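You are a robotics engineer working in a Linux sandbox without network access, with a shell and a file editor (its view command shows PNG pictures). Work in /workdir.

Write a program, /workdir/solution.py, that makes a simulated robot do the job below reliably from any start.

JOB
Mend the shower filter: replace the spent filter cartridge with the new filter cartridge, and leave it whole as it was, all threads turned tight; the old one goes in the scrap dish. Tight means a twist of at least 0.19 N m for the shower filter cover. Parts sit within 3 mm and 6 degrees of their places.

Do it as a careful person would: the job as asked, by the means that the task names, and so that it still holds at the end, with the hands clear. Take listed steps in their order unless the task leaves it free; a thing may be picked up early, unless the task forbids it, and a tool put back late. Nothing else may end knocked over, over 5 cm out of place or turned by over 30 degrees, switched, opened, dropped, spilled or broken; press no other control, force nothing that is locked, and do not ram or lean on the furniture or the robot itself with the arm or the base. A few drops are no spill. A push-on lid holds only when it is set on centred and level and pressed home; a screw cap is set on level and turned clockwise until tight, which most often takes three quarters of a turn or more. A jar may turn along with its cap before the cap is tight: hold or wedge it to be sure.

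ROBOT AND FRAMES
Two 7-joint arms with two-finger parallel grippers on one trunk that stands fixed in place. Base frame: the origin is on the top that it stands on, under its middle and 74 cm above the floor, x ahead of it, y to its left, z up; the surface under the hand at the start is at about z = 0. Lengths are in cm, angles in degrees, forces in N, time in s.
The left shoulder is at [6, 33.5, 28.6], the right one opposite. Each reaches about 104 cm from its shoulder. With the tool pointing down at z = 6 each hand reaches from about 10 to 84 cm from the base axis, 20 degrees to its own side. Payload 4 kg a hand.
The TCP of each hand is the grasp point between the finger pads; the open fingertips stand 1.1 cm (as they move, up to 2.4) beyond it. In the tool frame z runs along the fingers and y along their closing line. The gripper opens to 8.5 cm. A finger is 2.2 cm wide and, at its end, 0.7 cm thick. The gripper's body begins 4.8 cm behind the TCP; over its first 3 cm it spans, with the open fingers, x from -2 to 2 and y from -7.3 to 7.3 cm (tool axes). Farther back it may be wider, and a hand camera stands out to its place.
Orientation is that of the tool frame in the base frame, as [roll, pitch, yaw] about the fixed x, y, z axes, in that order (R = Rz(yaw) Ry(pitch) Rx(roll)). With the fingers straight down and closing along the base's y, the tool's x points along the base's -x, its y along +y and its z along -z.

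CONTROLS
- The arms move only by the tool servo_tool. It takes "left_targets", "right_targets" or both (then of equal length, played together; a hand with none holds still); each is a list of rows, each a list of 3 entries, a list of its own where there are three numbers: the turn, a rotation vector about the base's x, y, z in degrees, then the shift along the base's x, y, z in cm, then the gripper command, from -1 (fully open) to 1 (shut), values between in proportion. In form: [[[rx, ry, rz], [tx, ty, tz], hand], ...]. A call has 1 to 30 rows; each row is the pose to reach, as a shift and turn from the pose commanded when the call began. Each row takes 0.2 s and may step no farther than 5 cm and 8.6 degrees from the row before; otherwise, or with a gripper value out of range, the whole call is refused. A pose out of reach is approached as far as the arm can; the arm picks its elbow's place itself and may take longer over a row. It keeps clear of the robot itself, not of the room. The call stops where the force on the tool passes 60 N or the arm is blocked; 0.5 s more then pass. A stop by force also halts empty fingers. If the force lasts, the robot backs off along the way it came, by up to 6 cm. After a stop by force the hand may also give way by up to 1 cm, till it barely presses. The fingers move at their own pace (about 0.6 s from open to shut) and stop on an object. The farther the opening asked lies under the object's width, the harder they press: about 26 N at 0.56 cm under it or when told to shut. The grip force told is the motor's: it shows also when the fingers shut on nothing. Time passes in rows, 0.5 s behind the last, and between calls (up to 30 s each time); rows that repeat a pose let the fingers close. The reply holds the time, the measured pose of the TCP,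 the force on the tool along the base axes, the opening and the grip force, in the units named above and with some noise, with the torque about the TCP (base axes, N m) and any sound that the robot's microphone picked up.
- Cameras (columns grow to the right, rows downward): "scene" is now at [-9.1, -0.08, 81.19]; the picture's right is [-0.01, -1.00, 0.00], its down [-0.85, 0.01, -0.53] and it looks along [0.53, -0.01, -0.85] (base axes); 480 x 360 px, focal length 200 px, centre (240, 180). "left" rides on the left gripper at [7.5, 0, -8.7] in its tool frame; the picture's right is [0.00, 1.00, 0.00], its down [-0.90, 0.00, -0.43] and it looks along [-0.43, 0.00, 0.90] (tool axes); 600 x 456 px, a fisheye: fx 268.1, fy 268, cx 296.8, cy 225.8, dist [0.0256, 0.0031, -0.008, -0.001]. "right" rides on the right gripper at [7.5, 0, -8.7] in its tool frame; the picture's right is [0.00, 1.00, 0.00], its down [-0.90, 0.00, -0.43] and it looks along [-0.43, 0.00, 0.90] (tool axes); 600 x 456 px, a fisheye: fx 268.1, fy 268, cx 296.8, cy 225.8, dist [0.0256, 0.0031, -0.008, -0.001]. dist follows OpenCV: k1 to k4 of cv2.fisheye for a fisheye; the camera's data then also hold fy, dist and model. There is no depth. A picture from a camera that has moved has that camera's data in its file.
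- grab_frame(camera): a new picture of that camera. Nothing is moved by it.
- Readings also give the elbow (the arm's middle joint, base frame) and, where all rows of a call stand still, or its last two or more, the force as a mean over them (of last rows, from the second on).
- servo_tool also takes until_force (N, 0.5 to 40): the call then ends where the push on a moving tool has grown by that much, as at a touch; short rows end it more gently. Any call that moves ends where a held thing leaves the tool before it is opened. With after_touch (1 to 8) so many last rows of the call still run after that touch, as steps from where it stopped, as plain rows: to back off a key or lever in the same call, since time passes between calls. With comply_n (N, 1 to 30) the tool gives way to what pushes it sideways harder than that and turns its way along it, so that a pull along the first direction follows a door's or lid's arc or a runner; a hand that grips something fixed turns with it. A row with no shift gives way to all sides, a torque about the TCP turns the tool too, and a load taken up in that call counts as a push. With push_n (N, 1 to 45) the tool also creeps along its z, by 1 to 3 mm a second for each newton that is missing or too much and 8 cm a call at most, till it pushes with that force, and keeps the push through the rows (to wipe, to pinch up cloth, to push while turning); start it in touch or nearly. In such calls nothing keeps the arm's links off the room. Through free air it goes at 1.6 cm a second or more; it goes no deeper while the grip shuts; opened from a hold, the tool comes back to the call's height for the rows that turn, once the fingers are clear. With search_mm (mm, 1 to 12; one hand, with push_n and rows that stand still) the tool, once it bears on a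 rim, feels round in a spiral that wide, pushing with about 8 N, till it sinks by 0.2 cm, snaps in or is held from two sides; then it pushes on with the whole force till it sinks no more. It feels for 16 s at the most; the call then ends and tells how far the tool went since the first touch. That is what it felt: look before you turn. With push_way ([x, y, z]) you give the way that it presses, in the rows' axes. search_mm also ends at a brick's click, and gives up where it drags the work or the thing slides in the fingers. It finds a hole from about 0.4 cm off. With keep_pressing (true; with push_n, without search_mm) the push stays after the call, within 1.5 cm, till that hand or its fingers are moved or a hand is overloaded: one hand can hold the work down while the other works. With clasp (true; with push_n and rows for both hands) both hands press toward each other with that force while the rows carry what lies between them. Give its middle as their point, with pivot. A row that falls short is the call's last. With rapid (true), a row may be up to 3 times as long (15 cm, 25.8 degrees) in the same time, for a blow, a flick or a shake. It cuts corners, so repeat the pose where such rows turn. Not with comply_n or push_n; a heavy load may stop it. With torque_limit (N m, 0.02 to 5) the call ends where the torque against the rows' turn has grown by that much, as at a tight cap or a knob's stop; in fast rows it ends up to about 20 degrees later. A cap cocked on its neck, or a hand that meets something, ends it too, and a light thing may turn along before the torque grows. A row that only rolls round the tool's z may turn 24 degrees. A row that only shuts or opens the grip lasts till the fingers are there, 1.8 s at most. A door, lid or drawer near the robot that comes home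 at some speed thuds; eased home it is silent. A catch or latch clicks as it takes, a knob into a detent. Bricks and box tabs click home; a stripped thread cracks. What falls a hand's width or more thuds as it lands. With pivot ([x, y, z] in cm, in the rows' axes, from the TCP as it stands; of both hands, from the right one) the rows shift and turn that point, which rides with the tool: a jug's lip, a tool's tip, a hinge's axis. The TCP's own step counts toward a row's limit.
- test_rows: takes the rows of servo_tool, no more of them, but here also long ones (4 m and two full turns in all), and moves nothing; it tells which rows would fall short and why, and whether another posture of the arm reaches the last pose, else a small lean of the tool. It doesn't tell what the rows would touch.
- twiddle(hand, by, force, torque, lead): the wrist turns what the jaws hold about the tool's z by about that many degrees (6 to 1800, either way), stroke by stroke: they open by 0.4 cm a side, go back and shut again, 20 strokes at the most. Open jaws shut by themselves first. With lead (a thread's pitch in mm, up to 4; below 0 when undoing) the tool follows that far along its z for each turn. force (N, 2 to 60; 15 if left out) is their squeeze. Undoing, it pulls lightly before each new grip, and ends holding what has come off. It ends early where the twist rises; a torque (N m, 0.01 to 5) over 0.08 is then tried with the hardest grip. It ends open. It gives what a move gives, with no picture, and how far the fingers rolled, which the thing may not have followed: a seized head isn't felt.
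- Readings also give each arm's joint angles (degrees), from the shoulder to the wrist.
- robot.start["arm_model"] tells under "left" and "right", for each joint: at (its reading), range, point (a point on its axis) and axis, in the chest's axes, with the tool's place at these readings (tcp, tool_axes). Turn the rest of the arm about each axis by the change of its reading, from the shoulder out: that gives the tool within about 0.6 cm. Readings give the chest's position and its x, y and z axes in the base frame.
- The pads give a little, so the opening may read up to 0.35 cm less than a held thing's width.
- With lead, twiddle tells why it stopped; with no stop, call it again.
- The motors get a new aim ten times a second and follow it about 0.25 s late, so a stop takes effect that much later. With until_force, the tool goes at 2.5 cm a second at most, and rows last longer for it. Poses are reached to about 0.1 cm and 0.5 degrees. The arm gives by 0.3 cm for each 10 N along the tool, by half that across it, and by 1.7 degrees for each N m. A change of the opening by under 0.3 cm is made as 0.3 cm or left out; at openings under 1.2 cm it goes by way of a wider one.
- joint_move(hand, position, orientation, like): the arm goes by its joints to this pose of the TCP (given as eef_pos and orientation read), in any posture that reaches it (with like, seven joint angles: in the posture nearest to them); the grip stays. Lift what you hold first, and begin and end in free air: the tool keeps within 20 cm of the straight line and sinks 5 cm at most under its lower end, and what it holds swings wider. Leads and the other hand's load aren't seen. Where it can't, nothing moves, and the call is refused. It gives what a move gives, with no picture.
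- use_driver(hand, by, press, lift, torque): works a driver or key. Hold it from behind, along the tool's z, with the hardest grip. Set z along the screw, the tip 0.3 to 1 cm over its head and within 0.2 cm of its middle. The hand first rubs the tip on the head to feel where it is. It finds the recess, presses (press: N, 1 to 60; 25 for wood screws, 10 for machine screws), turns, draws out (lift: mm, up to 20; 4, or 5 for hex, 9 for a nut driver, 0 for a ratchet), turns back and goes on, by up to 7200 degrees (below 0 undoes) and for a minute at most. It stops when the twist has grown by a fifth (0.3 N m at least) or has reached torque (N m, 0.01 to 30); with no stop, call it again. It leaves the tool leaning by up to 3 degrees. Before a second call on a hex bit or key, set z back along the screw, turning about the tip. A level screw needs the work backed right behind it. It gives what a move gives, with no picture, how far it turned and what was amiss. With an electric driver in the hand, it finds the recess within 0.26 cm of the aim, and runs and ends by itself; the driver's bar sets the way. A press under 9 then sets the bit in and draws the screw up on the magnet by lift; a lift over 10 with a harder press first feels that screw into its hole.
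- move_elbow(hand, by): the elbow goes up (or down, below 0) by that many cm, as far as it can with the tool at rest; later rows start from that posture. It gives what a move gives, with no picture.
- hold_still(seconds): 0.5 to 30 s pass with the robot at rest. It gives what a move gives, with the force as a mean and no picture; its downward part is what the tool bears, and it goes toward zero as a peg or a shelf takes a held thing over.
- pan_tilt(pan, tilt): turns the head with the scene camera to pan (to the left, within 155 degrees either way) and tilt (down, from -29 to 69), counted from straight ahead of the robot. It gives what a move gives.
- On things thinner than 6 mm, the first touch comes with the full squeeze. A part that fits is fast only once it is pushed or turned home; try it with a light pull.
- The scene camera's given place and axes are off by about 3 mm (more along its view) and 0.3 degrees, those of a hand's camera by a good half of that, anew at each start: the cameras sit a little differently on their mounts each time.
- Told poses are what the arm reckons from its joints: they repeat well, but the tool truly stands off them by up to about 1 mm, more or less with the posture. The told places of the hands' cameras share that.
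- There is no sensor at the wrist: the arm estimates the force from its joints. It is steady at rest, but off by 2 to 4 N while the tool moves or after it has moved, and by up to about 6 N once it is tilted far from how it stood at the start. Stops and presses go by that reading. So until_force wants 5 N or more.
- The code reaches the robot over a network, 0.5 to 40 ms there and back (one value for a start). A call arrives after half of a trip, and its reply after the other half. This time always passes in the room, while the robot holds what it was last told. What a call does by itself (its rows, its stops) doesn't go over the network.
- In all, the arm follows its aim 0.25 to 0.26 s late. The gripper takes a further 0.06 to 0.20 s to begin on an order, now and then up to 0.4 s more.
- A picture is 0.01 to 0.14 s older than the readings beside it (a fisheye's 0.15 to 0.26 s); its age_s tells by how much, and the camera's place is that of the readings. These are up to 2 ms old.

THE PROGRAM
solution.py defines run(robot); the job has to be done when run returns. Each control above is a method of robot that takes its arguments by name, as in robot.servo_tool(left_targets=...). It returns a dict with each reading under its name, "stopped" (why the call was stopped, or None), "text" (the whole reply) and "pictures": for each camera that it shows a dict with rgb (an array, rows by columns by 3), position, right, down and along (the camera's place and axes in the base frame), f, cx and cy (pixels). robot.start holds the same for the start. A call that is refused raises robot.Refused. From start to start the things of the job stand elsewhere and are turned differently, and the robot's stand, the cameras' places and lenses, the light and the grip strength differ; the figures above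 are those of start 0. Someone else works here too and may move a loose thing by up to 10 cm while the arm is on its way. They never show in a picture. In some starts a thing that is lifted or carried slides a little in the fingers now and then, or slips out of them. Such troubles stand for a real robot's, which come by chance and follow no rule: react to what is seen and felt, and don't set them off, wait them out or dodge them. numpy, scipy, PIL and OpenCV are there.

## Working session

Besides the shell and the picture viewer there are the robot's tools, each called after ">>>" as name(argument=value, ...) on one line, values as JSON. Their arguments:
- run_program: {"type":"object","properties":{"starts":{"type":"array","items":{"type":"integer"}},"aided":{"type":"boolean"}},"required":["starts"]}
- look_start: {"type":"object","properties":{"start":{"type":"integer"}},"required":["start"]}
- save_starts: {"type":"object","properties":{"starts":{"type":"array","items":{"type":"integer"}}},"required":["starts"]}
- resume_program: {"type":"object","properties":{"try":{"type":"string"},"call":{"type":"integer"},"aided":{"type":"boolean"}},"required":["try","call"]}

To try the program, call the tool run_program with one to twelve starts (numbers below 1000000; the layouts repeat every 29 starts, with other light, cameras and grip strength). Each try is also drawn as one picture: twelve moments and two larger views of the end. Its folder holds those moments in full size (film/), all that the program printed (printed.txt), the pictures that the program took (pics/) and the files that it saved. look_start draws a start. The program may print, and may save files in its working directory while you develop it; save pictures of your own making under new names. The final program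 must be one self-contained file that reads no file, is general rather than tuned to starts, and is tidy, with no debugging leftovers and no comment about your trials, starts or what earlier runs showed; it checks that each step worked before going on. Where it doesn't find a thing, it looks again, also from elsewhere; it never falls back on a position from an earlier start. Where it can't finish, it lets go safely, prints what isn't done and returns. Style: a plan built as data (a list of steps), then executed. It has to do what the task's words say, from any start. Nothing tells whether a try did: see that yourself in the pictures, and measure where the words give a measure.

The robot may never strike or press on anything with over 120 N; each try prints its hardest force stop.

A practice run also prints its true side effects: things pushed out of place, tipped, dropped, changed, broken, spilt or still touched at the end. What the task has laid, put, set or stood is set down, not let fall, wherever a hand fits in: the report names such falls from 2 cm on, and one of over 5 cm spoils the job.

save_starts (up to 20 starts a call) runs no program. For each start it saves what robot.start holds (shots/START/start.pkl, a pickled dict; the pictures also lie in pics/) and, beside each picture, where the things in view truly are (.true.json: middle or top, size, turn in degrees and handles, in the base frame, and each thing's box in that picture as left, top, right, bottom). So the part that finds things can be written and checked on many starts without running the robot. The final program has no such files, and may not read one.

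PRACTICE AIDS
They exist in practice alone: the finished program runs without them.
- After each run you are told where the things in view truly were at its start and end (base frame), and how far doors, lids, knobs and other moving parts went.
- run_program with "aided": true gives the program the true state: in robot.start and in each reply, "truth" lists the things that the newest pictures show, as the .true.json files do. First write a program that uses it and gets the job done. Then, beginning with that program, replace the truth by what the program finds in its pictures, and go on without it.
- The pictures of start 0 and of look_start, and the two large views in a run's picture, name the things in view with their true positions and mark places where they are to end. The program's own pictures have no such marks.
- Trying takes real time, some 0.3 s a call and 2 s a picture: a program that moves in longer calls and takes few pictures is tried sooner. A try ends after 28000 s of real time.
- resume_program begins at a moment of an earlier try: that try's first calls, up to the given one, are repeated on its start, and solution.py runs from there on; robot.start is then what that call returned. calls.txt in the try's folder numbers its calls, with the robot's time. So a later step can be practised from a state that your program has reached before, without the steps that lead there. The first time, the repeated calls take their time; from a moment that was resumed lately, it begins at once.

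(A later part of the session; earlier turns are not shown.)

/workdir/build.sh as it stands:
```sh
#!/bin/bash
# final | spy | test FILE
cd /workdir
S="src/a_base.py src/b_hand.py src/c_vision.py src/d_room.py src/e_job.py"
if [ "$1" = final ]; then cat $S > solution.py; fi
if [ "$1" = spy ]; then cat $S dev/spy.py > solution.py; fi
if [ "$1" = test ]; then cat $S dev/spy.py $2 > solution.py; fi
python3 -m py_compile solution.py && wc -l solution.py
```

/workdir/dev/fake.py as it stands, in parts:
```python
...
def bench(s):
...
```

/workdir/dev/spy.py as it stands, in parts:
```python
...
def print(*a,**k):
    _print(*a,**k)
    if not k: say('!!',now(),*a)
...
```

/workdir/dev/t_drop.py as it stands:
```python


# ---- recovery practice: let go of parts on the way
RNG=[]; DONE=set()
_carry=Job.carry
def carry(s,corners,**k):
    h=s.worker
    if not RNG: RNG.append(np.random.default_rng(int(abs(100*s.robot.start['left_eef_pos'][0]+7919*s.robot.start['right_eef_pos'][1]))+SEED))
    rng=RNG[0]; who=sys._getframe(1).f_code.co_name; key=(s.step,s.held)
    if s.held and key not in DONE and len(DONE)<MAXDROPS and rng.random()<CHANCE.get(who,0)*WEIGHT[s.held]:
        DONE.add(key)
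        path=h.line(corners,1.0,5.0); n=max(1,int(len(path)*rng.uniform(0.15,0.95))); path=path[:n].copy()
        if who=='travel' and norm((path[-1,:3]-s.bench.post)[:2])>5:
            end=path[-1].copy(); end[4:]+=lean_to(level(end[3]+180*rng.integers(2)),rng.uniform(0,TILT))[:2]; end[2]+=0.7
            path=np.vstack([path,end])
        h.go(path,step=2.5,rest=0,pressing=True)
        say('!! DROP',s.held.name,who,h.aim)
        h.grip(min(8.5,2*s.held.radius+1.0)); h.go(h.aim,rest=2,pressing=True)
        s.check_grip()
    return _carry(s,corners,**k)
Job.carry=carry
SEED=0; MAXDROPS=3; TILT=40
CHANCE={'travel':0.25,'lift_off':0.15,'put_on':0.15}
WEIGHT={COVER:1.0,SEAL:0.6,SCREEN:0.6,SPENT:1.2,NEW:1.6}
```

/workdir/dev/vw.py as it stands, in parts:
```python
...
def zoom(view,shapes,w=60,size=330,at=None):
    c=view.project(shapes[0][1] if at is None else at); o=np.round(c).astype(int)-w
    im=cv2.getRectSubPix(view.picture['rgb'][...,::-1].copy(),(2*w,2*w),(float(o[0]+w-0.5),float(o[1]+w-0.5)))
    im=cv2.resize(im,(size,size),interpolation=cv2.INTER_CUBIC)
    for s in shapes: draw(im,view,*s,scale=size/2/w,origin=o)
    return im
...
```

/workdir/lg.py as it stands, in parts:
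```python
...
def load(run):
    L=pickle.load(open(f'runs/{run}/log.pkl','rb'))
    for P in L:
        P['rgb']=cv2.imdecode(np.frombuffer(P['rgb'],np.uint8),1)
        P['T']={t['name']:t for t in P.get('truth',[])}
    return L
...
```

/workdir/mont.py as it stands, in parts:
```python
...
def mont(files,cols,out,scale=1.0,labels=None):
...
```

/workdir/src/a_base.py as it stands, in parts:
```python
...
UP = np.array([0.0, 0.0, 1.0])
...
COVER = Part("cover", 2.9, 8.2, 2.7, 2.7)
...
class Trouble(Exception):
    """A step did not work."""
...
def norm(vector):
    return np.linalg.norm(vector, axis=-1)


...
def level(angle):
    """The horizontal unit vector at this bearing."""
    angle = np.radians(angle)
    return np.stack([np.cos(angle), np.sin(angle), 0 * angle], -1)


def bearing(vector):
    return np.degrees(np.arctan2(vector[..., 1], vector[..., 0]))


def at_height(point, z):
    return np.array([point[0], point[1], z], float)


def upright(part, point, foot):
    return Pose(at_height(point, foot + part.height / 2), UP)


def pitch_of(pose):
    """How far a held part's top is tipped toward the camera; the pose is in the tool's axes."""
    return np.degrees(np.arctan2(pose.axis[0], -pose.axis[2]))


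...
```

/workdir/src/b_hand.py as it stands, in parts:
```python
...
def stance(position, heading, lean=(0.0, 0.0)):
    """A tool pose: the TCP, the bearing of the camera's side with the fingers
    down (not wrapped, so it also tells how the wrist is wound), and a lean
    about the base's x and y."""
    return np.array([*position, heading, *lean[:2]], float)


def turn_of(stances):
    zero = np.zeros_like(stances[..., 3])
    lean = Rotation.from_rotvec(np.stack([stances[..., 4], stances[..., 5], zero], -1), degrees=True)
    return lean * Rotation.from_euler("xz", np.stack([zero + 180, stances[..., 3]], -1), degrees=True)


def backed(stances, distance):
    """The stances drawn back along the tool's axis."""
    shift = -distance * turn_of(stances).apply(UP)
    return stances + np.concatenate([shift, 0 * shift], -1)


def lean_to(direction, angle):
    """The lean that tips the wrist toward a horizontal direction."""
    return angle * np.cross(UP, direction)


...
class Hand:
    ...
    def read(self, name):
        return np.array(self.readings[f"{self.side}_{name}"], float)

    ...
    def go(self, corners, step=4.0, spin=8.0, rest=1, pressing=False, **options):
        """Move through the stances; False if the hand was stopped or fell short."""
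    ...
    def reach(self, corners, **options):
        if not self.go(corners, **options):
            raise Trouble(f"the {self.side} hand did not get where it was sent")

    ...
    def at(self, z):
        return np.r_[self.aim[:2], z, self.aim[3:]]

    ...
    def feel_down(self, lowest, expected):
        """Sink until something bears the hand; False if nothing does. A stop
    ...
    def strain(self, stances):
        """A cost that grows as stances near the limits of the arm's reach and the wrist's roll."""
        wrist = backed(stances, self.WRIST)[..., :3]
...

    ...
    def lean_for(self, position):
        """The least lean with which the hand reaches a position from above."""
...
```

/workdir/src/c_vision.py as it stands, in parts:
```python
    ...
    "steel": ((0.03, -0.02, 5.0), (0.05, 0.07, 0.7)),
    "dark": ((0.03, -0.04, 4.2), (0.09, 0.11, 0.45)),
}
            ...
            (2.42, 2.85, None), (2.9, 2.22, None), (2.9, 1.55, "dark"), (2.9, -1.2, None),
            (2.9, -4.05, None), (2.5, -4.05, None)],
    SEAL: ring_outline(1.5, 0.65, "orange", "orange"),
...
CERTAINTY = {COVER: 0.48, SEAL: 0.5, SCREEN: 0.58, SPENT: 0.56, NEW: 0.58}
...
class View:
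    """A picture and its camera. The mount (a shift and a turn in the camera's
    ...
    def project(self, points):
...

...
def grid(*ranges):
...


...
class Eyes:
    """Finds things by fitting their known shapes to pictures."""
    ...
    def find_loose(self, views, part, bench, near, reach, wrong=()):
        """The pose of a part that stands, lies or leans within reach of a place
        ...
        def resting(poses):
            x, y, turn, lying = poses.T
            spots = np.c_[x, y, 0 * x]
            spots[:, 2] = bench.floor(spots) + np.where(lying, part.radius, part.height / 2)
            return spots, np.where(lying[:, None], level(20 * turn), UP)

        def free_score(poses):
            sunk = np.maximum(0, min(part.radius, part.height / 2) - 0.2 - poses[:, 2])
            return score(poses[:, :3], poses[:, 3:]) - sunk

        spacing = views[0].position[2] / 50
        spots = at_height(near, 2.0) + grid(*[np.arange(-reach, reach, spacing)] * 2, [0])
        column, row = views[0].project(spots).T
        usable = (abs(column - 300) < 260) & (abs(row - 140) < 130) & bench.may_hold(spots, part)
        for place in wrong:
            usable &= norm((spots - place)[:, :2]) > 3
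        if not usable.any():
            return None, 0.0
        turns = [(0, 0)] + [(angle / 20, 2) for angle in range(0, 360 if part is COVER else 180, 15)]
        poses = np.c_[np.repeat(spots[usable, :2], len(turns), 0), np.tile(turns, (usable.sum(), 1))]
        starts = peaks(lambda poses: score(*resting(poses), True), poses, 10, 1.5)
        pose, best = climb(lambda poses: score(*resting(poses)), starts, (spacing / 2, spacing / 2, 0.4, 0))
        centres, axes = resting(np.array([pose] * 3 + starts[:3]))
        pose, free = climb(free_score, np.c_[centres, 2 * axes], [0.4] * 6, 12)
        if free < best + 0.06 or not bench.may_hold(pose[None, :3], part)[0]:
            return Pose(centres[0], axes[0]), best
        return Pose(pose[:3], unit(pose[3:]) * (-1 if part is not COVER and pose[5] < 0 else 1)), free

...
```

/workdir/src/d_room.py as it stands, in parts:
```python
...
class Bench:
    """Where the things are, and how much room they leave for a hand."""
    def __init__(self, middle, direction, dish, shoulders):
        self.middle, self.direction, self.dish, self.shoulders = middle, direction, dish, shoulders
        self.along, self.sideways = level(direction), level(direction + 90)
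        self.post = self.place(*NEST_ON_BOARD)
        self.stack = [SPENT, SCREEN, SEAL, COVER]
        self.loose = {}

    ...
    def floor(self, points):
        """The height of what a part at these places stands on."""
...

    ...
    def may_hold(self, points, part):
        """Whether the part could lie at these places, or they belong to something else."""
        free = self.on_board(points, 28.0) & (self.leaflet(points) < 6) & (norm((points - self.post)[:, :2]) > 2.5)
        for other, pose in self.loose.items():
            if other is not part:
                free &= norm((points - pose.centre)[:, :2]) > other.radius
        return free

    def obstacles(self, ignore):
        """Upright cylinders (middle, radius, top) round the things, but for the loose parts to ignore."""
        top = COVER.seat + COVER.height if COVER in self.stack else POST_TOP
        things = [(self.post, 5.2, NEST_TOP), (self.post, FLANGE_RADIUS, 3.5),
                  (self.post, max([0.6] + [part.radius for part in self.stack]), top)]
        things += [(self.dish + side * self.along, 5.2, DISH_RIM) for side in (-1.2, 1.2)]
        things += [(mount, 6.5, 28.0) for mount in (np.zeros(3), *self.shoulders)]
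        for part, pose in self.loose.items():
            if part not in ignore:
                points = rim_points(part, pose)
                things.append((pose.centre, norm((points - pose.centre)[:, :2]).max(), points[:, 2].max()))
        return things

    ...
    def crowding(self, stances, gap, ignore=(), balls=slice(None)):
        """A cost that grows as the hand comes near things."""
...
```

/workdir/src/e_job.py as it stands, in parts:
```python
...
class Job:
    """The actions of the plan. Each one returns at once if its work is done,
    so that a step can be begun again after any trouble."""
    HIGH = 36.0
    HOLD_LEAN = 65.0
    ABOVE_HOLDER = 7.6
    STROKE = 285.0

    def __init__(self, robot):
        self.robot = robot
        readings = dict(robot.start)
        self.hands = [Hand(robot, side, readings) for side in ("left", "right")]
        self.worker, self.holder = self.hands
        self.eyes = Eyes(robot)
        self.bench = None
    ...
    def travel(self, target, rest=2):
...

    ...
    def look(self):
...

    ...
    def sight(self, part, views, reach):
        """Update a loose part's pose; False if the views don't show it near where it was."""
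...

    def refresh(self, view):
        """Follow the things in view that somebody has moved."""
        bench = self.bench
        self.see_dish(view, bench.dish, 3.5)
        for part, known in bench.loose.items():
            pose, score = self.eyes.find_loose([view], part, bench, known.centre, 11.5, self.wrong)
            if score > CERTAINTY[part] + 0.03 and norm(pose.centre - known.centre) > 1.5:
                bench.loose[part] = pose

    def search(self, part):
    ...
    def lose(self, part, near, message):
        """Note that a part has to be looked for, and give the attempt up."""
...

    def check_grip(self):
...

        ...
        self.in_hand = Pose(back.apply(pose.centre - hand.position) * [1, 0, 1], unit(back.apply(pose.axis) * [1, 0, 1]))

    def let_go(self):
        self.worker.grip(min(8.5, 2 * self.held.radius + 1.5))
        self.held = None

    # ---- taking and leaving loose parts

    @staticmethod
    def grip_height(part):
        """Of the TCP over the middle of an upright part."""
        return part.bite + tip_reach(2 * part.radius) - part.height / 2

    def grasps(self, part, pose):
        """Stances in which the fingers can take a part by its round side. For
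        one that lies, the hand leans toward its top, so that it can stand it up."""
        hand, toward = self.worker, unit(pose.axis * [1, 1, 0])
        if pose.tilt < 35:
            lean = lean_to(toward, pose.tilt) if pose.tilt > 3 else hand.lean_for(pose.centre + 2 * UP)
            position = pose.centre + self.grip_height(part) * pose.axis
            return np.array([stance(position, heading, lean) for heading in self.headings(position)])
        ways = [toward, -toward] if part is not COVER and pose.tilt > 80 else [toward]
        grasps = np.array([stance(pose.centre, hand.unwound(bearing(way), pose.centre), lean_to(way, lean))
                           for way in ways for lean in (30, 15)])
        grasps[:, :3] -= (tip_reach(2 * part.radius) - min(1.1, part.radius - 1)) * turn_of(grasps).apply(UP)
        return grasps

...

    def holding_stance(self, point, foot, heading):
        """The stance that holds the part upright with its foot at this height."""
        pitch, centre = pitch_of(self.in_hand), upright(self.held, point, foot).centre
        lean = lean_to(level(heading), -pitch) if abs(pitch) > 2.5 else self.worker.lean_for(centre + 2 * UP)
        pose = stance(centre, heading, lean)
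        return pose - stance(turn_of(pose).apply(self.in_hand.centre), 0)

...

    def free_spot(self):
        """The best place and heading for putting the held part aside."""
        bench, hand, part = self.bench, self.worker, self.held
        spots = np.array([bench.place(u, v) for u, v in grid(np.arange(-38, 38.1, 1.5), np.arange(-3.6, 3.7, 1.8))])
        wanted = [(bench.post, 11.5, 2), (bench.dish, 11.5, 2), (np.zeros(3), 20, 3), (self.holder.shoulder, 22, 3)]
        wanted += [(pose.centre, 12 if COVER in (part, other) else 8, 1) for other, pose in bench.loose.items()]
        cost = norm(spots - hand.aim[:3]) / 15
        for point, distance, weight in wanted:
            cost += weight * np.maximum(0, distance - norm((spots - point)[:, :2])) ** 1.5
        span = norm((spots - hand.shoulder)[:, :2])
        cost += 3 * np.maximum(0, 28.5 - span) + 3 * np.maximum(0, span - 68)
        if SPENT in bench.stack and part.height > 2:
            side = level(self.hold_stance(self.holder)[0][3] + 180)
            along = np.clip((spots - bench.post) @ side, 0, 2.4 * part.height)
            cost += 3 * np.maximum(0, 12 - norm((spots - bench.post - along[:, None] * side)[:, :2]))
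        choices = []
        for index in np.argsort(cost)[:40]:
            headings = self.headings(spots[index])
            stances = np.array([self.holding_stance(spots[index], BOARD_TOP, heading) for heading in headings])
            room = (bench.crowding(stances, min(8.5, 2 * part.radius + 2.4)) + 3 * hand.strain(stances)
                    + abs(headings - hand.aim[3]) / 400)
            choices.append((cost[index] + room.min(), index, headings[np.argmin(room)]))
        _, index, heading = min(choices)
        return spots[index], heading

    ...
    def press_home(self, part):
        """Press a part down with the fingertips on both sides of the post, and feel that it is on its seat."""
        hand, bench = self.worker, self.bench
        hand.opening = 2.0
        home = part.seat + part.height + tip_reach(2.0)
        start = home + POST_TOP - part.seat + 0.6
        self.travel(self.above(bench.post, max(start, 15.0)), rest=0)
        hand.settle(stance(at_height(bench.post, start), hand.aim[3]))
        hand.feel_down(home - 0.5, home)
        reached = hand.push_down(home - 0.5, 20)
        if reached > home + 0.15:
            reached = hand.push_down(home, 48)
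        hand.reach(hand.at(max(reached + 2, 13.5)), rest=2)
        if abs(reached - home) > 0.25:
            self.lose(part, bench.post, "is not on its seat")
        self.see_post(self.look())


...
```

View /workdir/v/q3.png

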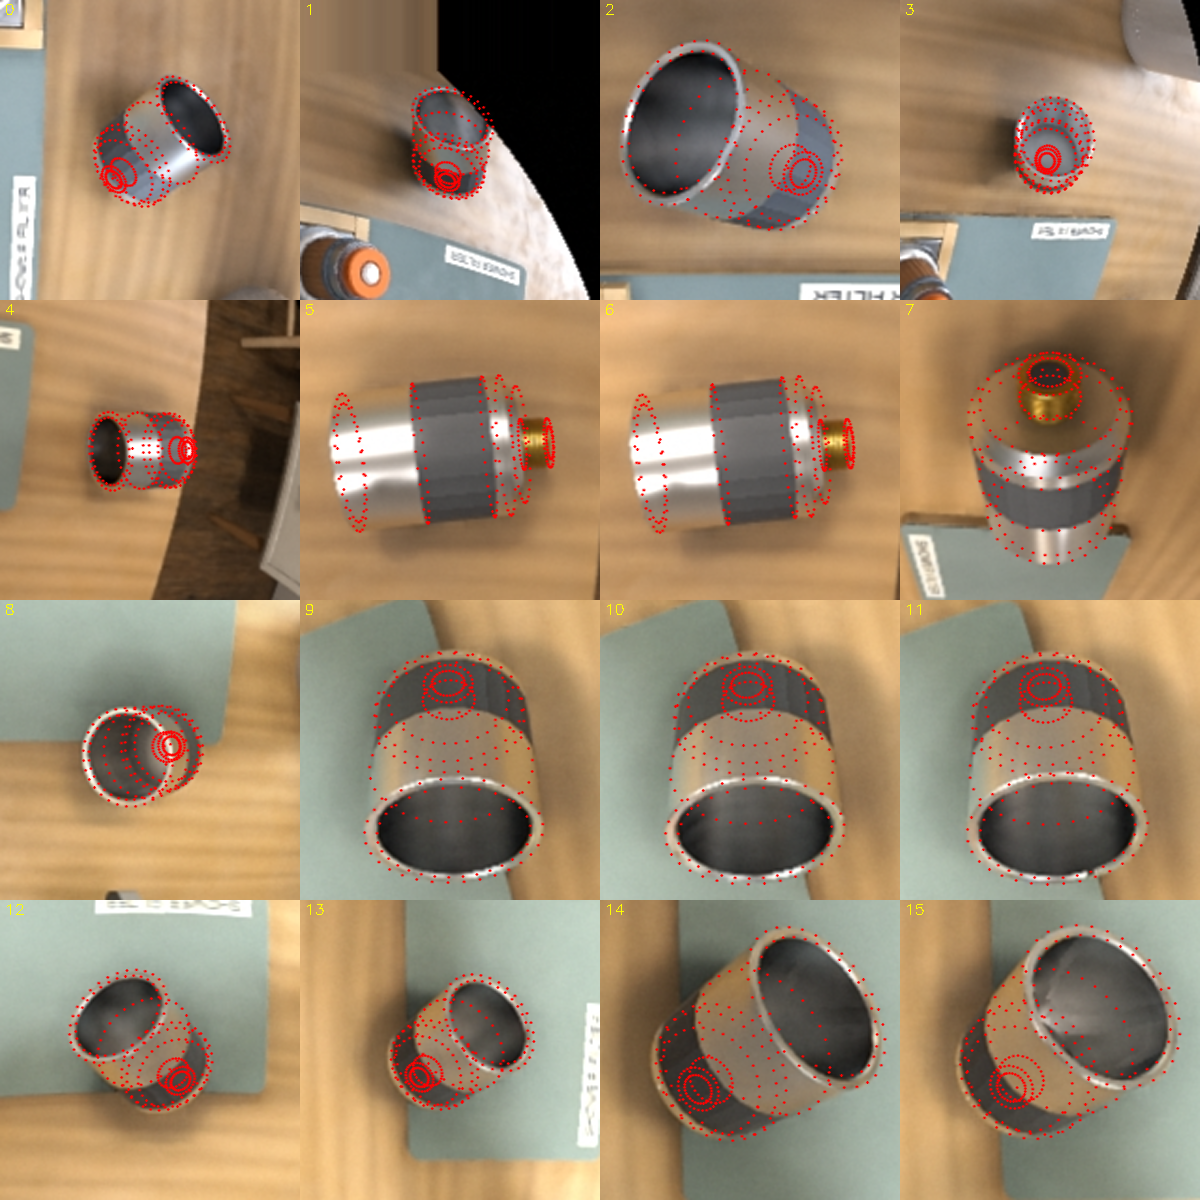

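```bash
cd /workdir && cp -r src dev/src_032 && python3 - <<'E'
p='src/a_base.py'; s=open(p).read()
s=s.replace('''def pitch_of(pose):''','''def rests(part):
    """The tilts at which a part can rest, and the heights of its middle at these.
    The cover also rests on its nipple and its shoulder, with its mouth up."""
    return np.transpose([(0, part.height / 2), (90, part.radius)] + [(137, 3.7)] * (part is COVER))


def tipped(direction, tilt):
    """The unit vector that leans from the vertical toward a bearing."""
    tilt = np.radians(tilt)[..., None]
    return np.sin(tilt) * level(direction) + np.cos(tilt) * UP


def pitch_of(pose):''')
open(p,'w').write(s)
p='src/c_vision.py'; s=open(p).read()
s=s.replace('''            x, y, turn, lying = poses.T
            spots = np.c_[x, y, 0 * x]
            spots[:, 2] = bench.floor(spots) + np.where(lying, part.radius, part.height / 2)
            return spots, np.where(lying[:, None], level(20 * turn), UP)
''','''            x, y, turn, tilt = (poses * [1, 1, 20, 20]).T
            spots = np.c_[x, y, 0 * x]
            spots[:, 2] = bench.floor(spots) + np.interp(tilt, *rests(part))
            return spots, tipped(turn, tilt)
''')
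s=s.replace('''        turns = [(0, 0)] + [(angle / 20, 2) for angle in range(0, 360 if part is COVER else 180, 15)]
''','''        turns = np.vstack([(0, 0), grid(range(0, 360 if part is COVER else 180, 15), rests(part)[0, 1:])]) / 20
''')
s=s.replace('''(2.9, -4.05, None), (2.5, -4.05, None)],''','''(2.9, -4.05, "steel"), (2.5, -4.05, "dark"), (0.0, -4.05, None)],''')
s=s.replace('"dark": ((0.03, -0.04, 4.2), (0.09, 0.11, 0.45))','"dark": ((0.01, -0.01, 4.4), (0.08, 0.10, 0.5))')
open(p,'w').write(s)
p='src/d_room.py'; s=open(p).read()
s=s.replace("self.middle, self.direction, self.dish, self.shoulders = middle, direction, dish, shoulders","self.middle, self.direction, self.dish = middle, direction, dish\n        self.mounts = [np.zeros(3), *shoulders]")
s=s.replace("for mount in (np.zeros(3), *self.shoulders)]","for mount in self.mounts]")
s=s.replace('''        for other, pose in self.loose.items():
            if other is not part:
                free &=''','''        for mount in self.mounts:
            free &= norm((points - mount)[:, :2]) > 7.5
        for other, pose in self.loose.items():
            if other is not part:
                free &=''')
open(p,'w').write(s)
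E
cat > dev/q4.py <<'E'
exec(open('/workdir/dev/vw.py').read())
D=pickle.load(open('/workdir/dev/cover2.pkl','rb')); E=Eyes(None)
for P in D[::2]:
    b=P['bench']; B=Bench(b['middle'],b['direction'],b['dish'],b['shoulders']); B.post=b['post']
    v=View(P,P['mount']); t=P['T']['shower filter cover']; c=np.array(t['centre']); t0=time.time()
    pose,s=E.find_loose([v],COVER,B,c,45.0); t1=time.time()-t0
    fp,fs=E.find_loose([v],COVER,B,c,45.0,[c+4*level(a) for a in range(0,360,60)]+[c])
    print(P['run'],P['i'],'d %.0f'%norm(v.position-c),'err',(pose.centre-c).round(2),'ang %.0f'%np.degrees(np.arccos(min(1,pose.axis@P['axis']))),'s %.2f'%s,'false %.2f'%fs,fp.centre.round(0),'%.1fs'%t1)
E
python3 dev/q4.py; cat dev/p13.py | head -40
```

```text
032_start14 11 d 33 err [0.05 0.06 0.  ] ang 1 s 0.59 false 0.37 [32. -8.  5.] 2.3s
032_start14 18 d 20 err [0.06 0.1  0.  ] ang 1 s 0.66 false 0.30 [ 30. -12.   5.] 4.4s
032_start14 21 d 20 err [0.06 0.02 0.  ] ang 1 s 0.66 false 0.31 [44.  2.  4.] 3.5s
032_start14 28 d 20 err [0.17 0.06 0.  ] ang 1 s 0.64 false 0.46 [ 16. -20.   3.] 6.4s
032_start14 30 d 31 err [0.08 0.03 0.  ] ang 0 s 0.68 false 0.36 [29. -9.  5.] 3.3s
032_start14 33 d 31 err [0.09 0.12 0.  ] ang 1 s 0.68 false 0.39 [30. -8.  5.] 1.9s
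032_start14 35 d 41 err [0.03 0.17 0.  ] ang 0 s 0.42 false 0.29 [-6.  7.  3.] 2.9s
032_start17 57 d 43 err [-0.    0.18  0.  ] ang 2 s 0.53 false 0.34 [ 47. -23.   5.] 2.7s
032_start17 59 d 21 err [-0.08  0.11  0.  ] ang 0 s 0.55 false 0.32 [ 26. -46.   3.] 2.9s
032_start26 11 d 34 err [-0.11  0.19  0.  ] ang 4 s 0.67 false 0.35 [32. -8.  5.] 3.3s
032_start26 14 d 19 err [-0.13  0.01  0.  ] ang 1 s 0.68 false 0.44 [ 19. -12.   5.] 2.6s
032_start26 16 d 31 err [-0.08  0.06  0.  ] ang 2 s 0.68 false 0.34 [32. -8.  5.] 2.7s
032_start26 19 d 19 err [-0.05  0.01  0.  ] ang 1 s 0.64 false 0.39 [ 41. -40.   4.] 2.8s
032_start26 26 d 19 err [-0.09  0.07  0.  ] ang 1 s 0.69 false 0.32 [-7.  2.  3.] 2.9s
032_start26 28 d 19 err [-0.11  0.01  0.  ] ang 1 s 0.69 false 0.46 [ 19. -12.   4.] 2.6s
032_start26 30 d 31 err [-0.08  0.03  0.  ] ang 2 s 0.67 false 0.29 [28. -5.  4.] 3.0s
032_start26 51 d 30 err [-0.08  0.27  0.  ] ang 4 s 0.71 false 0.33 [31. -7.  5.] 2.8s
032_start26 53 d 19 err [-0.11  0.16  0.  ] ang 3 s 0.67 false 0.36 [ 32. -52.   3.] 3.0s
032_start26 55 d 31 err [-0.03  0.25  0.  ] ang 4 s 0.61 false 0.34 [32. -8.  5.] 3.0s
032_start26 58 d 46 err [0.03 0.15 0.  ] ang 0 s 0.70 false 0.63 [ 13. -20.   3.] 2.7s
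032_start26 60 d 20 err [-0.13  0.13  0.  ] ang 2 s 0.69 false 0.30 [26. -6.  4.] 2.9s
032_start26 66 d 19 err [-0.06  0.17  0.  ] ang 3 s 0.66 false 0.29 [26. -6.  4.] 2.7s
032_start26 68 d 19 err [-0.12  0.19  0.  ] ang 2 s 0.64 false 0.37 [ 35. -53.   4.] 2.6s
exec(open('/workdir/dev/vw.py').read())
# loose parts
M=pickle.load(open('v/mounts.pkl','rb')); E=Eyes(None); R={}
runs=list(M)[int(sys.argv[1])::2]
for run in runs:
    L=load(run); C=[P for P in L if P['tag']=='calibrate']; E.mount=np.zeros(6); B=bench_of(L)
    c0=np.array(C[0]['T']['shower filter base']['centre']); post=E.calibrate([View(P,E.mount) for P in C],c0); off=post-c0*[1,1,0]
    for i,P in enumerate(L):
        if P['held'] or P['tag'] not in ('pick_up','set_down','find'): continue
        c=[(norm(np.subtract(P['T'][n]['centre'],P['tcp'])[:2]),k) for k,(p,n) in enumerate(NAMES.items()) if n in P['T'] and p.name not in P['stack']]
        if not c: continue
        part=list(NAMES)[min(c)[1]]; t=P['T'][NAMES[part]]; tr=np.array(t['centre'])+off
        v=View(P,E.mount); t0=time.time(); reach=40 if P['tag']=='find' else 3
        pose,s=E.find_loose([v],part,B,tr+[0.5,-0.4,0],reach); dt=time.time()-t0
        if pose is None: print(run,i,part.name,'none'); continue
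        Rt=Rotation.from_euler('xyz',P['rpy'],degrees=True)
        e=Rt.inv().apply(pose.centre-tr)
        R.setdefault(part.name+' '+P['tag'],[]).append((*e,s,dt))
        if norm(e)>0.25 or s<0.45 or abs(pose.tilt-t['tilt'])>3: print(run,i,part.name,P['tag'],'e',e.round(2),'tilt %d seen %.0f'%(t['tilt'],pose.tilt),'s %.2f'%s)
for k,r in sorted(R.items()):
    r=np.array(r); print(k,len(r),'median',np.median(r[:,:3],0),'sd',r[:,:3].std(0),'s',np.percentile(r[:,3],[0,10,50]),'t %.2f'%r[:,4].mean())
```

```bash
cd /workdir && python3 - <<'E'
p='src/e_job.py'; s=open(p).read()
old=s[s.index("    def holding_stance("):s.index("    def free_spot(")]
new='''    def resting_tilt(self):
        """The held part is to stand, unless the hand can't lean that far: then it is laid on its side first."""
        return 90.0 * (pitch_of(self.in_hand) > 82)

    def holding_stance(self, point, floor, heading):
        """The stance that holds the part as it is to rest on a floor at this height."""
        pitch, tilt = pitch_of(self.in_hand), self.resting_tilt()
        centre = at_height(point, floor + np.interp(tilt, *rests(self.held)))
        lean = lean_to(level(heading), tilt - pitch) if abs(pitch) > 2.5 else self.worker.lean_for(centre + 2 * UP)
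        pose = stance(centre, heading, lean)
        return pose - stance(turn_of(pose).apply(self.in_hand.centre), 0)

    def set_down(self, point, heading):
        """Set the held part down at a place, let go and see that it is there."""
        hand, part, bench = self.worker, self.held, self.bench
        floor = bench.floor(point)
        target = self.holding_stance(point, floor, heading)
        self.travel(target + stance(3.0 * UP, 0), rest=1)
        touched = hand.feel_down(target[2] - 2.0, target[2])
        self.check_grip()
        if not touched:
            raise Trouble(f"the {part.name} found no footing")
        self.let_go()
        bench.loose[part] = upright(part, point, floor)
        hand.go(backed(hand.aim, part.height - part.bite + 3.0), rest=2)
        if not self.sight(part, [self.look()], 3.0):
            self.lose(part, point, "did not stay where it was put")

'''
s=s.replace(old,new)
s=s.replace('''            room = (bench.crowding(stances, min(8.5, 2 * part.radius + 2.4)) + 3 * hand.strain(stances)
                    + abs(headings - hand.aim[3]) / 400)
''','''            needed = [stances]
            if self.resting_tilt():
                needed.append(np.c_[stances[:, :4], lean_to(level(headings), self.PICK_LEANS[0])[:, :2]])
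            room = abs(headings - hand.aim[3]) / 400 + sum(
                bench.crowding(each, min(8.5, 2 * part.radius + 2.4)) + 3 * hand.strain(each) for each in needed)
''')
s=s.replace("for way in ways for lean in (30, 15)])","for way in ways for lean in self.PICK_LEANS])")
s=s.replace("    HOLD_LEAN = 65.0\n","    HOLD_LEAN = 65.0\n    PICK_LEANS = (30.0, 15.0)\n")
open(p,'w').write(s)
E
sed -i 's/^SEED=0; MAXDROPS=3; TILT=40/SEED=0; MAXDROPS=3; TILT=40/' dev/t_drop.py; ./build.sh test dev/t_drop.py
cat > dev/q5.py <<'E'
exec(open('/workdir/dev/vw.py').read())
ims=[]
for run,name in (('032_start28','new filter cartridge'),('032_start7','new filter cartridge')):
    L=load(run); n=0
    for i,P in enumerate(L):
        t=P['T'].get(name)
        if t and t['tilt']>40 and n<4 and P['side']!='scene': n+=1; ims.append(zoom(View(P,P['mount']),[],w=50,size=300,at=np.array(t['centre']))); print(run,i,t['tilt'])
mont(ims,4,'/workdir/v/q5.png')
E
python3 dev/q5.py; grep -A30 "DROP new" runs/032_start7/trace.txt | grep -v find_dish | cut -c1-180; grep -B3 "did not get" runs/032_start7/trace.txt | cut -c1-250
```

```text
1512 solution.py
032_start28 31 90
032_start28 32 90
032_start28 33 90
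032_start28 34 90
!! DROP new cartridge travel [ 39.06   6.59   7.62 -44.91 -17.75 -17.8 ]
!! 281.7 fit the new cartridge: the new cartridge slipped out of the fingers
   286.7 #28 find_loose<search new cartridge n1 [40.22  5.53  2.9 ] tilt 0 dir 0 s 0.82 err [0.12 0.03 0.  ] tilt 0
   288.9 #29 find_loose<search new cartridge n2 [40.22  5.47  2.9 ] tilt 0 dir 0 s 0.82 err [ 0.12 -0.03  0.  ] tilt 0
   290.6 #30 find_loose<refresh cover n1 [44.91 -6.17  5.  ] tilt 0 dir 0 s 0.65 err [0.01 0.03 0.  ] tilt 0
   290.6 #30 find_loose<refresh seal n1 [ 60.64 -24.57   1.14] tilt 2 dir 144 s 0.66 err [ 0.14 -0.27 -0.26] tilt 0
   290.6 #30 find_loose<refresh sediment screen n1 [ 55.55 -15.6    1.35] tilt 0 dir 0 s 0.59 err [-13.15   9.1   -0.05] tilt 0
   290.6 #30 find_loose<refresh spent cartridge n1 [26.4  15.83  3.3 ] tilt 0 dir 0 s 0.79 err [ 0.1  -0.07  0.  ] tilt 0
   290.6 #30 find_loose<refresh new cartridge n1 [40.21  5.45  2.9 ] tilt 0 dir 0 s 0.82 err [ 0.11 -0.05  0.  ] tilt 0
   290.6 #30 find_loose<sight new cartridge n1 [40.22  5.45  2.9 ] tilt 0 dir 0 s 0.82 err [ 0.12 -0.05  0.  ] tilt 0
   293.9 #31 find_loose<sight new cartridge n2 [40.23  5.43  2.9 ] tilt 0 dir 0 s 0.77 err [ 0.13 -0.07  0.  ] tilt 0
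   300.6 #31 close_on<grasp new cartridge gap 4.18 force 28 at [40.23  5.43  4.42 60.09 -0.    0.  ]
   300.6 #32 find_held<seen_offset new cartridge x [0.03 0.   1.56] pitch -0 s 0.69 was [0.   0.   1.56] true (array([-0.01, -0.12,  1.56]), 0)
   302.1 #33 find_held<seen_offset new cartridge x [-0.01 -0.    1.56] pitch -0 s 0.67 was [0.   0.   1.56] true (array([ 0.02, -0.11,  1.54]), 0)
   306.0 #34 find_held<seen_offset new cartridge x [0.03 0.   1.56] pitch -0 s 0.77 was [0.   0.   1.56] true (array([ 0.03, -0.07,  1.55]), 0)
   306.0 #34 find_post<see_post None [ 55.74 -13.59] 0.92 err [ 0.04  0.01 -4.8 ] tilt 0
   307.8 #35 find_held<seen_offset new cartridge x [0.01 0.   1.56] pitch -0 s 0.74 was [0.   0.   1.56] true (array([ 0.01, -0.08,  1.52]), 0)
   312.2 #35 feel_down<put_on True over 5.65
   323.2 #35 push_down<put_on over -0.01
   333.9 #35 feel_down<press_home True over 0.01
   337.2 #35 push_down<press_home over 0.49
   338.5 #36 find_post<see_post new cartridge [ 55.76 -13.54] 0.75 err [-0.04  0.06 -4.8 ] tilt 0
== put the screen back 338.5
   340.6 #37 find_loose<refresh seal n1 [ 60.49 -24.32   1.35] tilt 0 dir 0 s 0.81 err [-0.01 -0.02 -0.05] tilt 0
   340.6 #37 find_loose<refresh sediment screen n1 [ 68.56 -24.68   1.35] tilt 0 dir 0 s 0.74 err [-0.14  0.02 -0.05] tilt 0
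   340.6 #37 find_loose<sight sediment screen n1 [ 68.56 -24.68   1.35] tilt 0 dir 0 s 0.74 err [-0.14  0.02 -0.05] tilt 0
   343.2 #38 find_loose<sight sediment screen n2 [ 68.64 -24.7    1.35] tilt 0 dir 0 s 0.76 err [-0.06  0.   -0.05] tilt 0
   349.0 #38 close_on<grasp sediment screen gap 3.67 force 28 at [ 68.64 -24.7    3.32  45.09  -0.     0.  ]
   349.0 #39 find_held<seen_offset sediment screen x [-0.02 -0.    1.94] pitch 1 s 0.77 was [-0.03  0.    1.94] true (array([ 0.08, -0.1 ,  1.89]), 0)
   427.1 #55 feel_down<press_home True over 0.04
   430.4 #55 push_down<press_home over 0.47
   431.1 #55 go<reach right ok False p [ 55.8  -13.61  12.94] F [-0.1  0.4  1.9] J [ 22.  40.   1.  83.  -1.  57. -96.] stopped in row 1 (right hand): the held thing left the tool; the commanded pose is now the measured one []
!! 431.1 put the seal back: the right hand did not get where it was sent
```

View /workdir/v/q5.png

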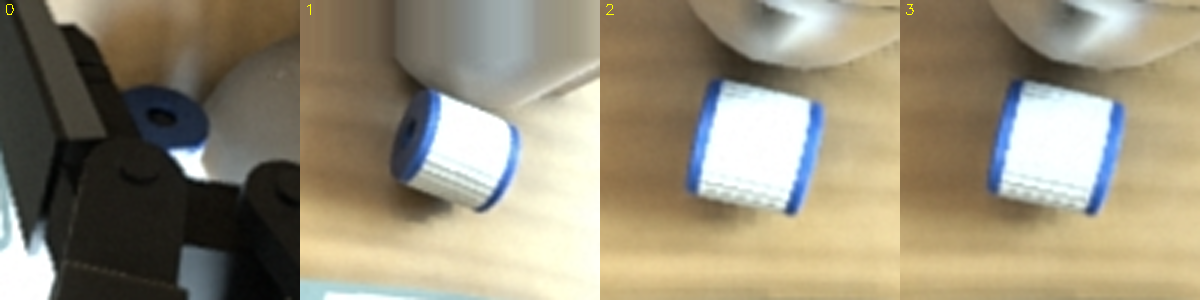

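```bash
cd /workdir && python3 - <<'E'
p='src/c_vision.py'; s=open(p).read()
s=s.replace('''    @staticmethod
    def sample(image, pixels):''','''    def shows(self, points):
        """Whether a hand's camera has the points in its picture, clear of the fingers."""
        column, row = self.project(points).T
        return (abs(column - 300) < 260) & (abs(row - 140) < 130)

    @staticmethod
    def sample(image, pixels):''')
s=s.replace('''        column, row = views[0].project(spots).T
        usable = (abs(column - 300) < 260) & (abs(row - 140) < 130) & bench.may_hold(spots, part)
''','''        usable = views[0].shows(spots) & bench.may_hold(spots, part)
''')
open(p,'w').write(s)
p='src/e_job.py'; s=open(p).read()
s=s.replace('''            pose, score = self.eyes.find_loose([view], part, bench, known.centre, 11.5, self.wrong)
            if score > CERTAINTY[part] + 0.03 and norm(pose.centre - known.centre) > 1.5:
                bench.loose[part] = pose
''','''            if view.shows(known.centre):
                pose, score = self.eyes.find_loose([view], part, bench, known.centre, 11.5, self.wrong)
                if score > CERTAINTY[part] + 0.03 and norm(pose.centre - known.centre) > 1.5:
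                    bench.loose[part] = pose
''')
s=s.replace('''        hand.reach(hand.at(max(reached + 2, 13.5)), rest=2)
''','''        hand.go(hand.at(reached + 1), rest=0)
        hand.reach(hand.at(max(reached + 2, 13.5)), rest=2)
''')
open(p,'w').write(s)
E
./build.sh test dev/t_drop.py
```

```text
1518 solution.py
```

>>> run_program(starts=[14,26,11,12,18,21,25,27], aided=true)

```text
start 14: the program ran to its end; ended at 788 s after 562 calls; force stops 0; side effects: none; picture: runs/033_start14/film.png
truly, at the start (base frame, cm): new filter cartridge middle [39.7, -7.8, 2.9], turned 154.0 degrees; shower filter cover middle [31.0, -9.9, 6.8], turned 0.0 degrees; scrap top [73.0, -9.3, 1.3], turned 0.0 degrees; shower filter leaflet middle [60.8, 12.7, 13.3], turned 3.0 degrees; shower filter work board middle [49.0, -7.5, 0.9], turned 0.0 degrees; scrap dish middle [73.0, -9.3, 2.2], turned 0.0 degrees; shower filter base middle [31.0, -9.9, 4.8], turned 0.0 degrees
truly, at the end (base frame, cm): shower filter cover middle [31.0, -9.8, 6.8], turned 0.0 degrees; spent filter cartridge middle [71.1, -8.9, 3.3], turned -144.0 degrees; scrap top [73.0, -9.3, 1.3], turned 0.0 degrees; shower filter leaflet middle [60.8, 12.7, 13.3], turned 3.0 degrees; scrap dish middle [73.0, -9.3, 2.2], turned 0.0 degrees; shower filter work board middle [49.0, -7.4, 0.9], turned 0.0 degrees; shower filter base middle [31.0, -9.8, 4.8], turned -1.0 degrees
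unscrew the cover and put it aside: the cover slipped out of the fingers
unscrew the cover and put it aside: the cover was not found
unscrew the cover and put it aside: the cover could not be found for sure
unscrew the cover and put it aside: the cover was not found
pull the seal off and put it aside: the seal slipped out of the fingers
pull the spent cartridge off and put it in the dish: the spent cartridge slipped out of the fingers
fit the new cartridge: the new cartridge is not as it was seen before
The filter has its new cartridge and is tight; the spent one is in the dish.

start 26: the program ran to its end; ended at 685 s after 443 calls; force stops 0; side effects: none; picture: runs/033_start26/film.png
truly, at the start (base frame, cm): new filter cartridge middle [48.6, 1.7, 2.9], turned -55.0 degrees; shower filter cover middle [32.5, -9.8, 6.8], turned 45.0 degrees; scrap top [61.7, 20.3, 1.3], turned 45.0 degrees; shower filter leaflet middle [27.0, 23.6, 13.3], turned 56.0 degrees; shower filter base middle [32.5, -9.8, 4.8], turned 45.0 degrees; shower filter work board middle [43.5, 4.6, 0.9], turned 45.0 degrees; scrap dish middle [61.7, 20.3, 2.2], turned 45.0 degrees
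truly, at the end (base frame, cm): shower filter cover middle [32.3, -9.8, 6.8], turned -82.0 degrees; spent filter cartridge middle [61.6, 19.8, 3.3], turned 50.0 degrees; scrap top [61.6, 20.3, 1.3], turned 45.0 degrees; scrap dish middle [61.6, 20.3, 2.2], turned 45.0 degrees; shower filter work board middle [43.4, 4.6, 0.9], turned 45.0 degrees; shower filter leaflet middle [27.0, 23.6, 13.3], turned 56.0 degrees
unscrew the cover and put it aside: the cover slipped out of the fingers
take the screen off and put it aside: the sediment screen slipped out of the fingers
fit the new cartridge: the new cartridge slipped out of the fingers
fit the new cartridge: the new cartridge slipped out of the fingers
put the screen back: the sediment screen is not as it was seen before
The filter has its new cartridge and is tight; the spent one is in the dish.

start 11: the program ran to its end; ended at 310 s after 209 calls; force stops 0; side effects: none; picture: runs/033_start11/film.png
truly, at the start (base frame, cm): new filter cartridge middle [34.3, 2.8, 2.9], turned 95.0 degrees; shower filter cover middle [55.8, -13.5, 6.8], turned 135.0 degrees; scrap top [25.7, 15.8, 1.3], turned 135.0 degrees; shower filter work board middle [41.4, -2.5, 0.9], turned 135.0 degrees; shower filter leaflet middle [29.1, -19.1, 13.3], turned 140.0 degrees; scrap dish middle [25.7, 15.8, 2.2], turned 135.0 degrees; shower filter base middle [55.8, -13.5, 4.8], turned 135.0 degrees
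truly, at the end (base frame, cm): new filter cartridge middle [34.4, 2.6, 2.9], turned 95.0 degrees; steel sediment screen middle [70.0, -25.8, 1.4], turned 130.0 degrees; filter seal middle [60.8, -24.6, 1.4], turned 135.0 degrees; shower filter cover middle [44.9, -6.2, 5.0], turned -162.0 degrees; spent filter cartridge middle [55.8, -24.7, 3.0], turned -90.0 degrees; scrap top [25.8, 15.7, 1.3], turned 135.0 degrees; shower filter work board middle [41.5, -2.6, 0.9], turned 135.0 degrees; shower filter leaflet middle [29.1, -19.1, 13.3], turned 140.0 degrees; shower filter base middle [55.9, -13.7, 4.8], turned 135.0 degrees; scrap dish middle [25.8, 15.7, 2.2], turned 135.0 degrees
pull the spent cartridge off and put it in the dish: the dish was not found
pull the spent cartridge off and put it in the dish: the dish was not found
pull the spent cartridge off and put it in the dish: the dish was not found
pull the spent cartridge off and put it in the dish: the dish was not found
pull the spent cartridge off and put it in the dish: the dish was not found
pull the spent cartridge off and put it in the dish: the dish was not found
pull the spent cartridge off and put it in the dish: the dish was not found
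Not done: pull the spent cartridge off and put it in the dish; fit the new cartridge; put the screen back; put the seal back; screw the cover on tight; see that the spent cartridge is in the dish
take the hands away: the spent cartridge slipped out of the fingers

start 12: the program ran to its end; ended at 551 s after 377 calls; force stops 0; side effects: none; picture: runs/033_start12/film.png
truly, at the start (base frame, cm): new filter cartridge middle [42.9, 0.7, 2.9], turned 15.0 degrees; shower filter cover middle [55.8, -13.5, 6.8], turned 135.0 degrees; scrap top [25.7, 15.8, 1.3], turned 135.0 degrees; shower filter leaflet middle [28.4, -26.4, 13.3], turned 143.0 degrees; shower filter base middle [55.8, -13.5, 4.8], turned 135.0 degrees; scrap dish middle [25.7, 15.8, 2.2], turned 135.0 degrees; shower filter work board middle [41.4, -2.5, 0.9], turned 135.0 degrees
truly, at the end (base frame, cm): new filter cartridge middle [56.0, -13.7, 4.7], turned 13.0 degrees; shower filter cover middle [56.0, -13.7, 6.8], turned -71.0 degrees; spent filter cartridge middle [25.1, 18.6, 3.3], turned 169.0 degrees; scrap top [25.9, 15.6, 1.3], turned 135.0 degrees; scrap dish middle [25.9, 15.6, 2.2], turned 135.0 degrees; shower filter work board middle [41.6, -2.6, 0.9], turned 135.0 degrees
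unscrew the cover and put it aside: the cover slipped out of the fingers
pull the spent cartridge off and put it in the dish: the spent cartridge slipped out of the fingers
put the screen back: the sediment screen slipped out of the fingers
The filter has its new cartridge and is tight; the spent one is in the dish.

start 18: the program ran to its end; ended at 1029 s after 535 calls; force stops 0; side effects: none; picture: runs/033_start18/film.png
truly, at the start (base frame, cm): new filter cartridge middle [46.9, -9.8, 2.9], turned 146.0 degrees; shower filter cover middle [55.8, -13.5, 6.8], turned 135.0 degrees; scrap top [25.7, 15.8, 1.3], turned 135.0 degrees; shower filter leaflet middle [27.0, -18.9, 13.3], turned 144.0 degrees; shower filter base middle [55.8, -13.5, 4.8], turned 135.0 degrees; scrap dish middle [25.7, 15.8, 2.2], turned 135.0 degrees; shower filter work board middle [41.4, -2.5, 0.9], turned 135.0 degrees
truly, at the end (base frame, cm): new filter cartridge middle [55.7, -13.6, 4.7], turned -51.0 degrees; steel sediment screen middle [55.6, -13.6, 7.2], turned 166.0 degrees; filter seal middle [55.7, -13.5, 8.1], turned 149.0 degrees; shower filter cover middle [48.9, -36.0, 2.9], turned 141.0 degrees; spent filter cartridge middle [26.1, 15.8, 3.3], turned 180.0 degrees; scrap top [25.6, 15.7, 1.3], turned 135.0 degrees; scrap dish middle [25.6, 15.7, 2.2], turned 135.0 degrees; shower filter work board middle [41.3, -2.6, 0.9], turned 135.0 degrees
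pull the seal off and put it aside: the seal slipped out of the fingers
fit the new cartridge: the new cartridge slipped out of the fingers
fit the new cartridge: the new cartridge slipped out of the fingers
screw the cover on tight: the cover slipped out of the fingers
screw the cover on tight: the cover was not found
screw the cover on tight: the cover was not found
screw the cover on tight: the cover was not found
screw the cover on tight: the cover was not found
screw the cover on tight: the cover was not found
screw the cover on tight: the cover was not found
Not done: screw the cover on tight; see that the spent cartridge is in the dish

start 21: the program ran to its end; ended at 512 s after 345 calls; force stops 0; side effects: none; picture: runs/033_start21/film.png
truly, at the start (base frame, cm): new filter cartridge middle [44.5, -3.3, 2.9], turned 159.0 degrees; shower filter cover middle [55.8, -13.5, 6.8], turned 135.0 degrees; scrap top [25.7, 15.8, 1.3], turned 135.0 degrees; scrap dish middle [25.7, 15.8, 2.2], turned 135.0 degrees; shower filter work board middle [41.4, -2.5, 0.9], turned 135.0 degrees; shower filter leaflet middle [23.2, -19.2, 13.3], turned 126.0 degrees; shower filter base middle [55.8, -13.5, 4.8], turned 135.0 degrees
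truly, at the end (base frame, cm): new filter cartridge middle [56.0, -13.5, 4.7], turned 158.0 degrees; shower filter cover middle [56.0, -13.5, 6.8], turned 165.0 degrees; spent filter cartridge middle [26.0, 15.3, 3.3], turned 174.0 degrees; scrap top [25.8, 15.7, 1.3], turned 135.0 degrees; scrap dish middle [25.8, 15.7, 2.2], turned 135.0 degrees; shower filter work board middle [41.5, -2.5, 0.9], turned 135.0 degrees; shower filter leaflet middle [23.2, -19.2, 13.3], turned 126.0 degrees
pull the seal off and put it aside: the seal slipped out of the fingers
put the screen back: the sediment screen slipped out of the fingers
The filter has its new cartridge and is tight; the spent one is in the dish.

start 25: the program ran to its end; ended at 250 s after 122 calls; force stops 0; side effects: sf base tipped; sf base was pushed out of place; picture: runs/033_start25/film.png
truly, at the start (base frame, cm): new filter cartridge middle [42.7, -11.0, 2.9], turned 2.0 degrees; shower filter cover middle [26.0, -14.9, 6.8], turned 0.0 degrees; scrap top [68.0, -14.3, 1.3], turned 0.0 degrees; shower filter leaflet middle [45.6, 10.3, 13.3], turned -10.0 degrees; shower filter work board middle [44.0, -12.5, 0.9], turned 0.0 degrees; shower filter base middle [26.0, -14.9, 4.8], turned 0.0 degrees; scrap dish middle [68.0, -14.3, 2.2], turned 0.0 degrees
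truly, at the end (base frame, cm): new filter cartridge middle [42.7, -11.1, 2.9], turned 3.0 degrees; shower filter cover middle [34.3, -29.4, 2.9], turned -167.0 degrees; scrap top [68.0, -14.2, 1.3], turned 0.0 degrees; shower filter base middle [33.7, -26.9, 3.0], turned -166.0 degrees; shower filter work board middle [44.0, -12.5, 0.9], turned 0.0 degrees; shower filter leaflet middle [45.6, 10.3, 13.3], turned -10.0 degrees; scrap dish middle [68.0, -14.2, 2.2], turned 0.0 degrees
unscrew the cover and put it aside: the cover slipped out of the fingers
unscrew the cover and put it aside: the cover did not come off the base
unscrew the cover and put it aside: the fingers did not close on the cover
unscrew the cover and put it aside: the cover is not on the filter
unscrew the cover and put it aside: the working hand did not get where it was sent
unscrew the cover and put it aside: the working hand did not get where it was sent
unscrew the cover and put it aside: the working hand did not get where it was sent
Not done: unscrew the cover and put it aside; pull the seal off and put it aside; take the screen off and put it aside; pull the spent cartridge off and put it in the dish; fit the new cartridge; put the screen back; put the seal back; screw the cover on tight; see that the spent cartridge is in the dish
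take the hands away: the working hand did not get where it was sent
take the hands away: the working hand did not get where it was sent
take the hands away: the working hand did not get where it was sent
take the hands away: the working hand did not get where it was sent
take the hands away: the working hand did not get where it was sent
take the hands away: the working hand did not get where it was sent
take the hands away: the working hand did not get where it was sent

start 27: the program ran to its end; ended at 373 s after 211 calls; force stops 0; side effects: none; picture: runs/033_start27/film.png
truly, at the start (base frame, cm): new filter cartridge middle [21.9, -3.4, 2.9], turned -151.0 degrees; shower filter cover middle [25.1, 24.0, 6.8], turned -90.0 degrees; scrap top [25.7, -18.0, 1.3], turned -90.0 degrees; shower filter leaflet middle [52.8, 0.4, 13.3], turned -101.0 degrees; shower filter work board middle [27.5, 6.0, 0.9], turned -90.0 degrees; scrap dish middle [25.7, -18.0, 2.2], turned -90.0 degrees; shower filter base middle [25.1, 24.0, 4.8], turned -90.0 degrees
truly, at the end (base frame, cm): new filter cartridge middle [5.4, 5.8, 2.0], turned -130.0 degrees; steel sediment screen middle [29.3, -7.0, 1.4], turned -65.0 degrees; filter seal middle [29.3, 0.6, 1.4], turned 41.0 degrees; shower filter cover middle [31.3, 13.6, 5.0], turned -49.0 degrees; spent filter cartridge middle [25.2, -17.8, 3.3], turned -64.0 degrees; scrap top [25.6, -18.0, 1.3], turned -90.0 degrees; shower filter work board middle [27.4, 6.0, 0.9], turned -90.0 degrees; shower filter base middle [24.9, 24.0, 4.8], turned -90.0 degrees; scrap dish middle [25.6, -18.0, 2.2], turned -90.0 degrees
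fit the new cartridge: the new cartridge slipped out of the fingers
fit the new cartridge: the fingers met something at the new cartridge
fit the new cartridge: the fingers met something at the new cartridge
fit the new cartridge: the working hand did not get where it was sent
fit the new cartridge: the working hand did not get where it was sent
fit the new cartridge: the working hand did not get where it was sent
fit the new cartridge: the working hand did not get where it was sent
Not done: fit the new cartridge; put the screen back; put the seal back; screw the cover on tight; see that the spent cartridge is in the dish
take the hands away: the working hand did not get where it was sent
take the hands away: the working hand did not get where it was sent
take the hands away: the new cartridge slipped out of the fingers
```

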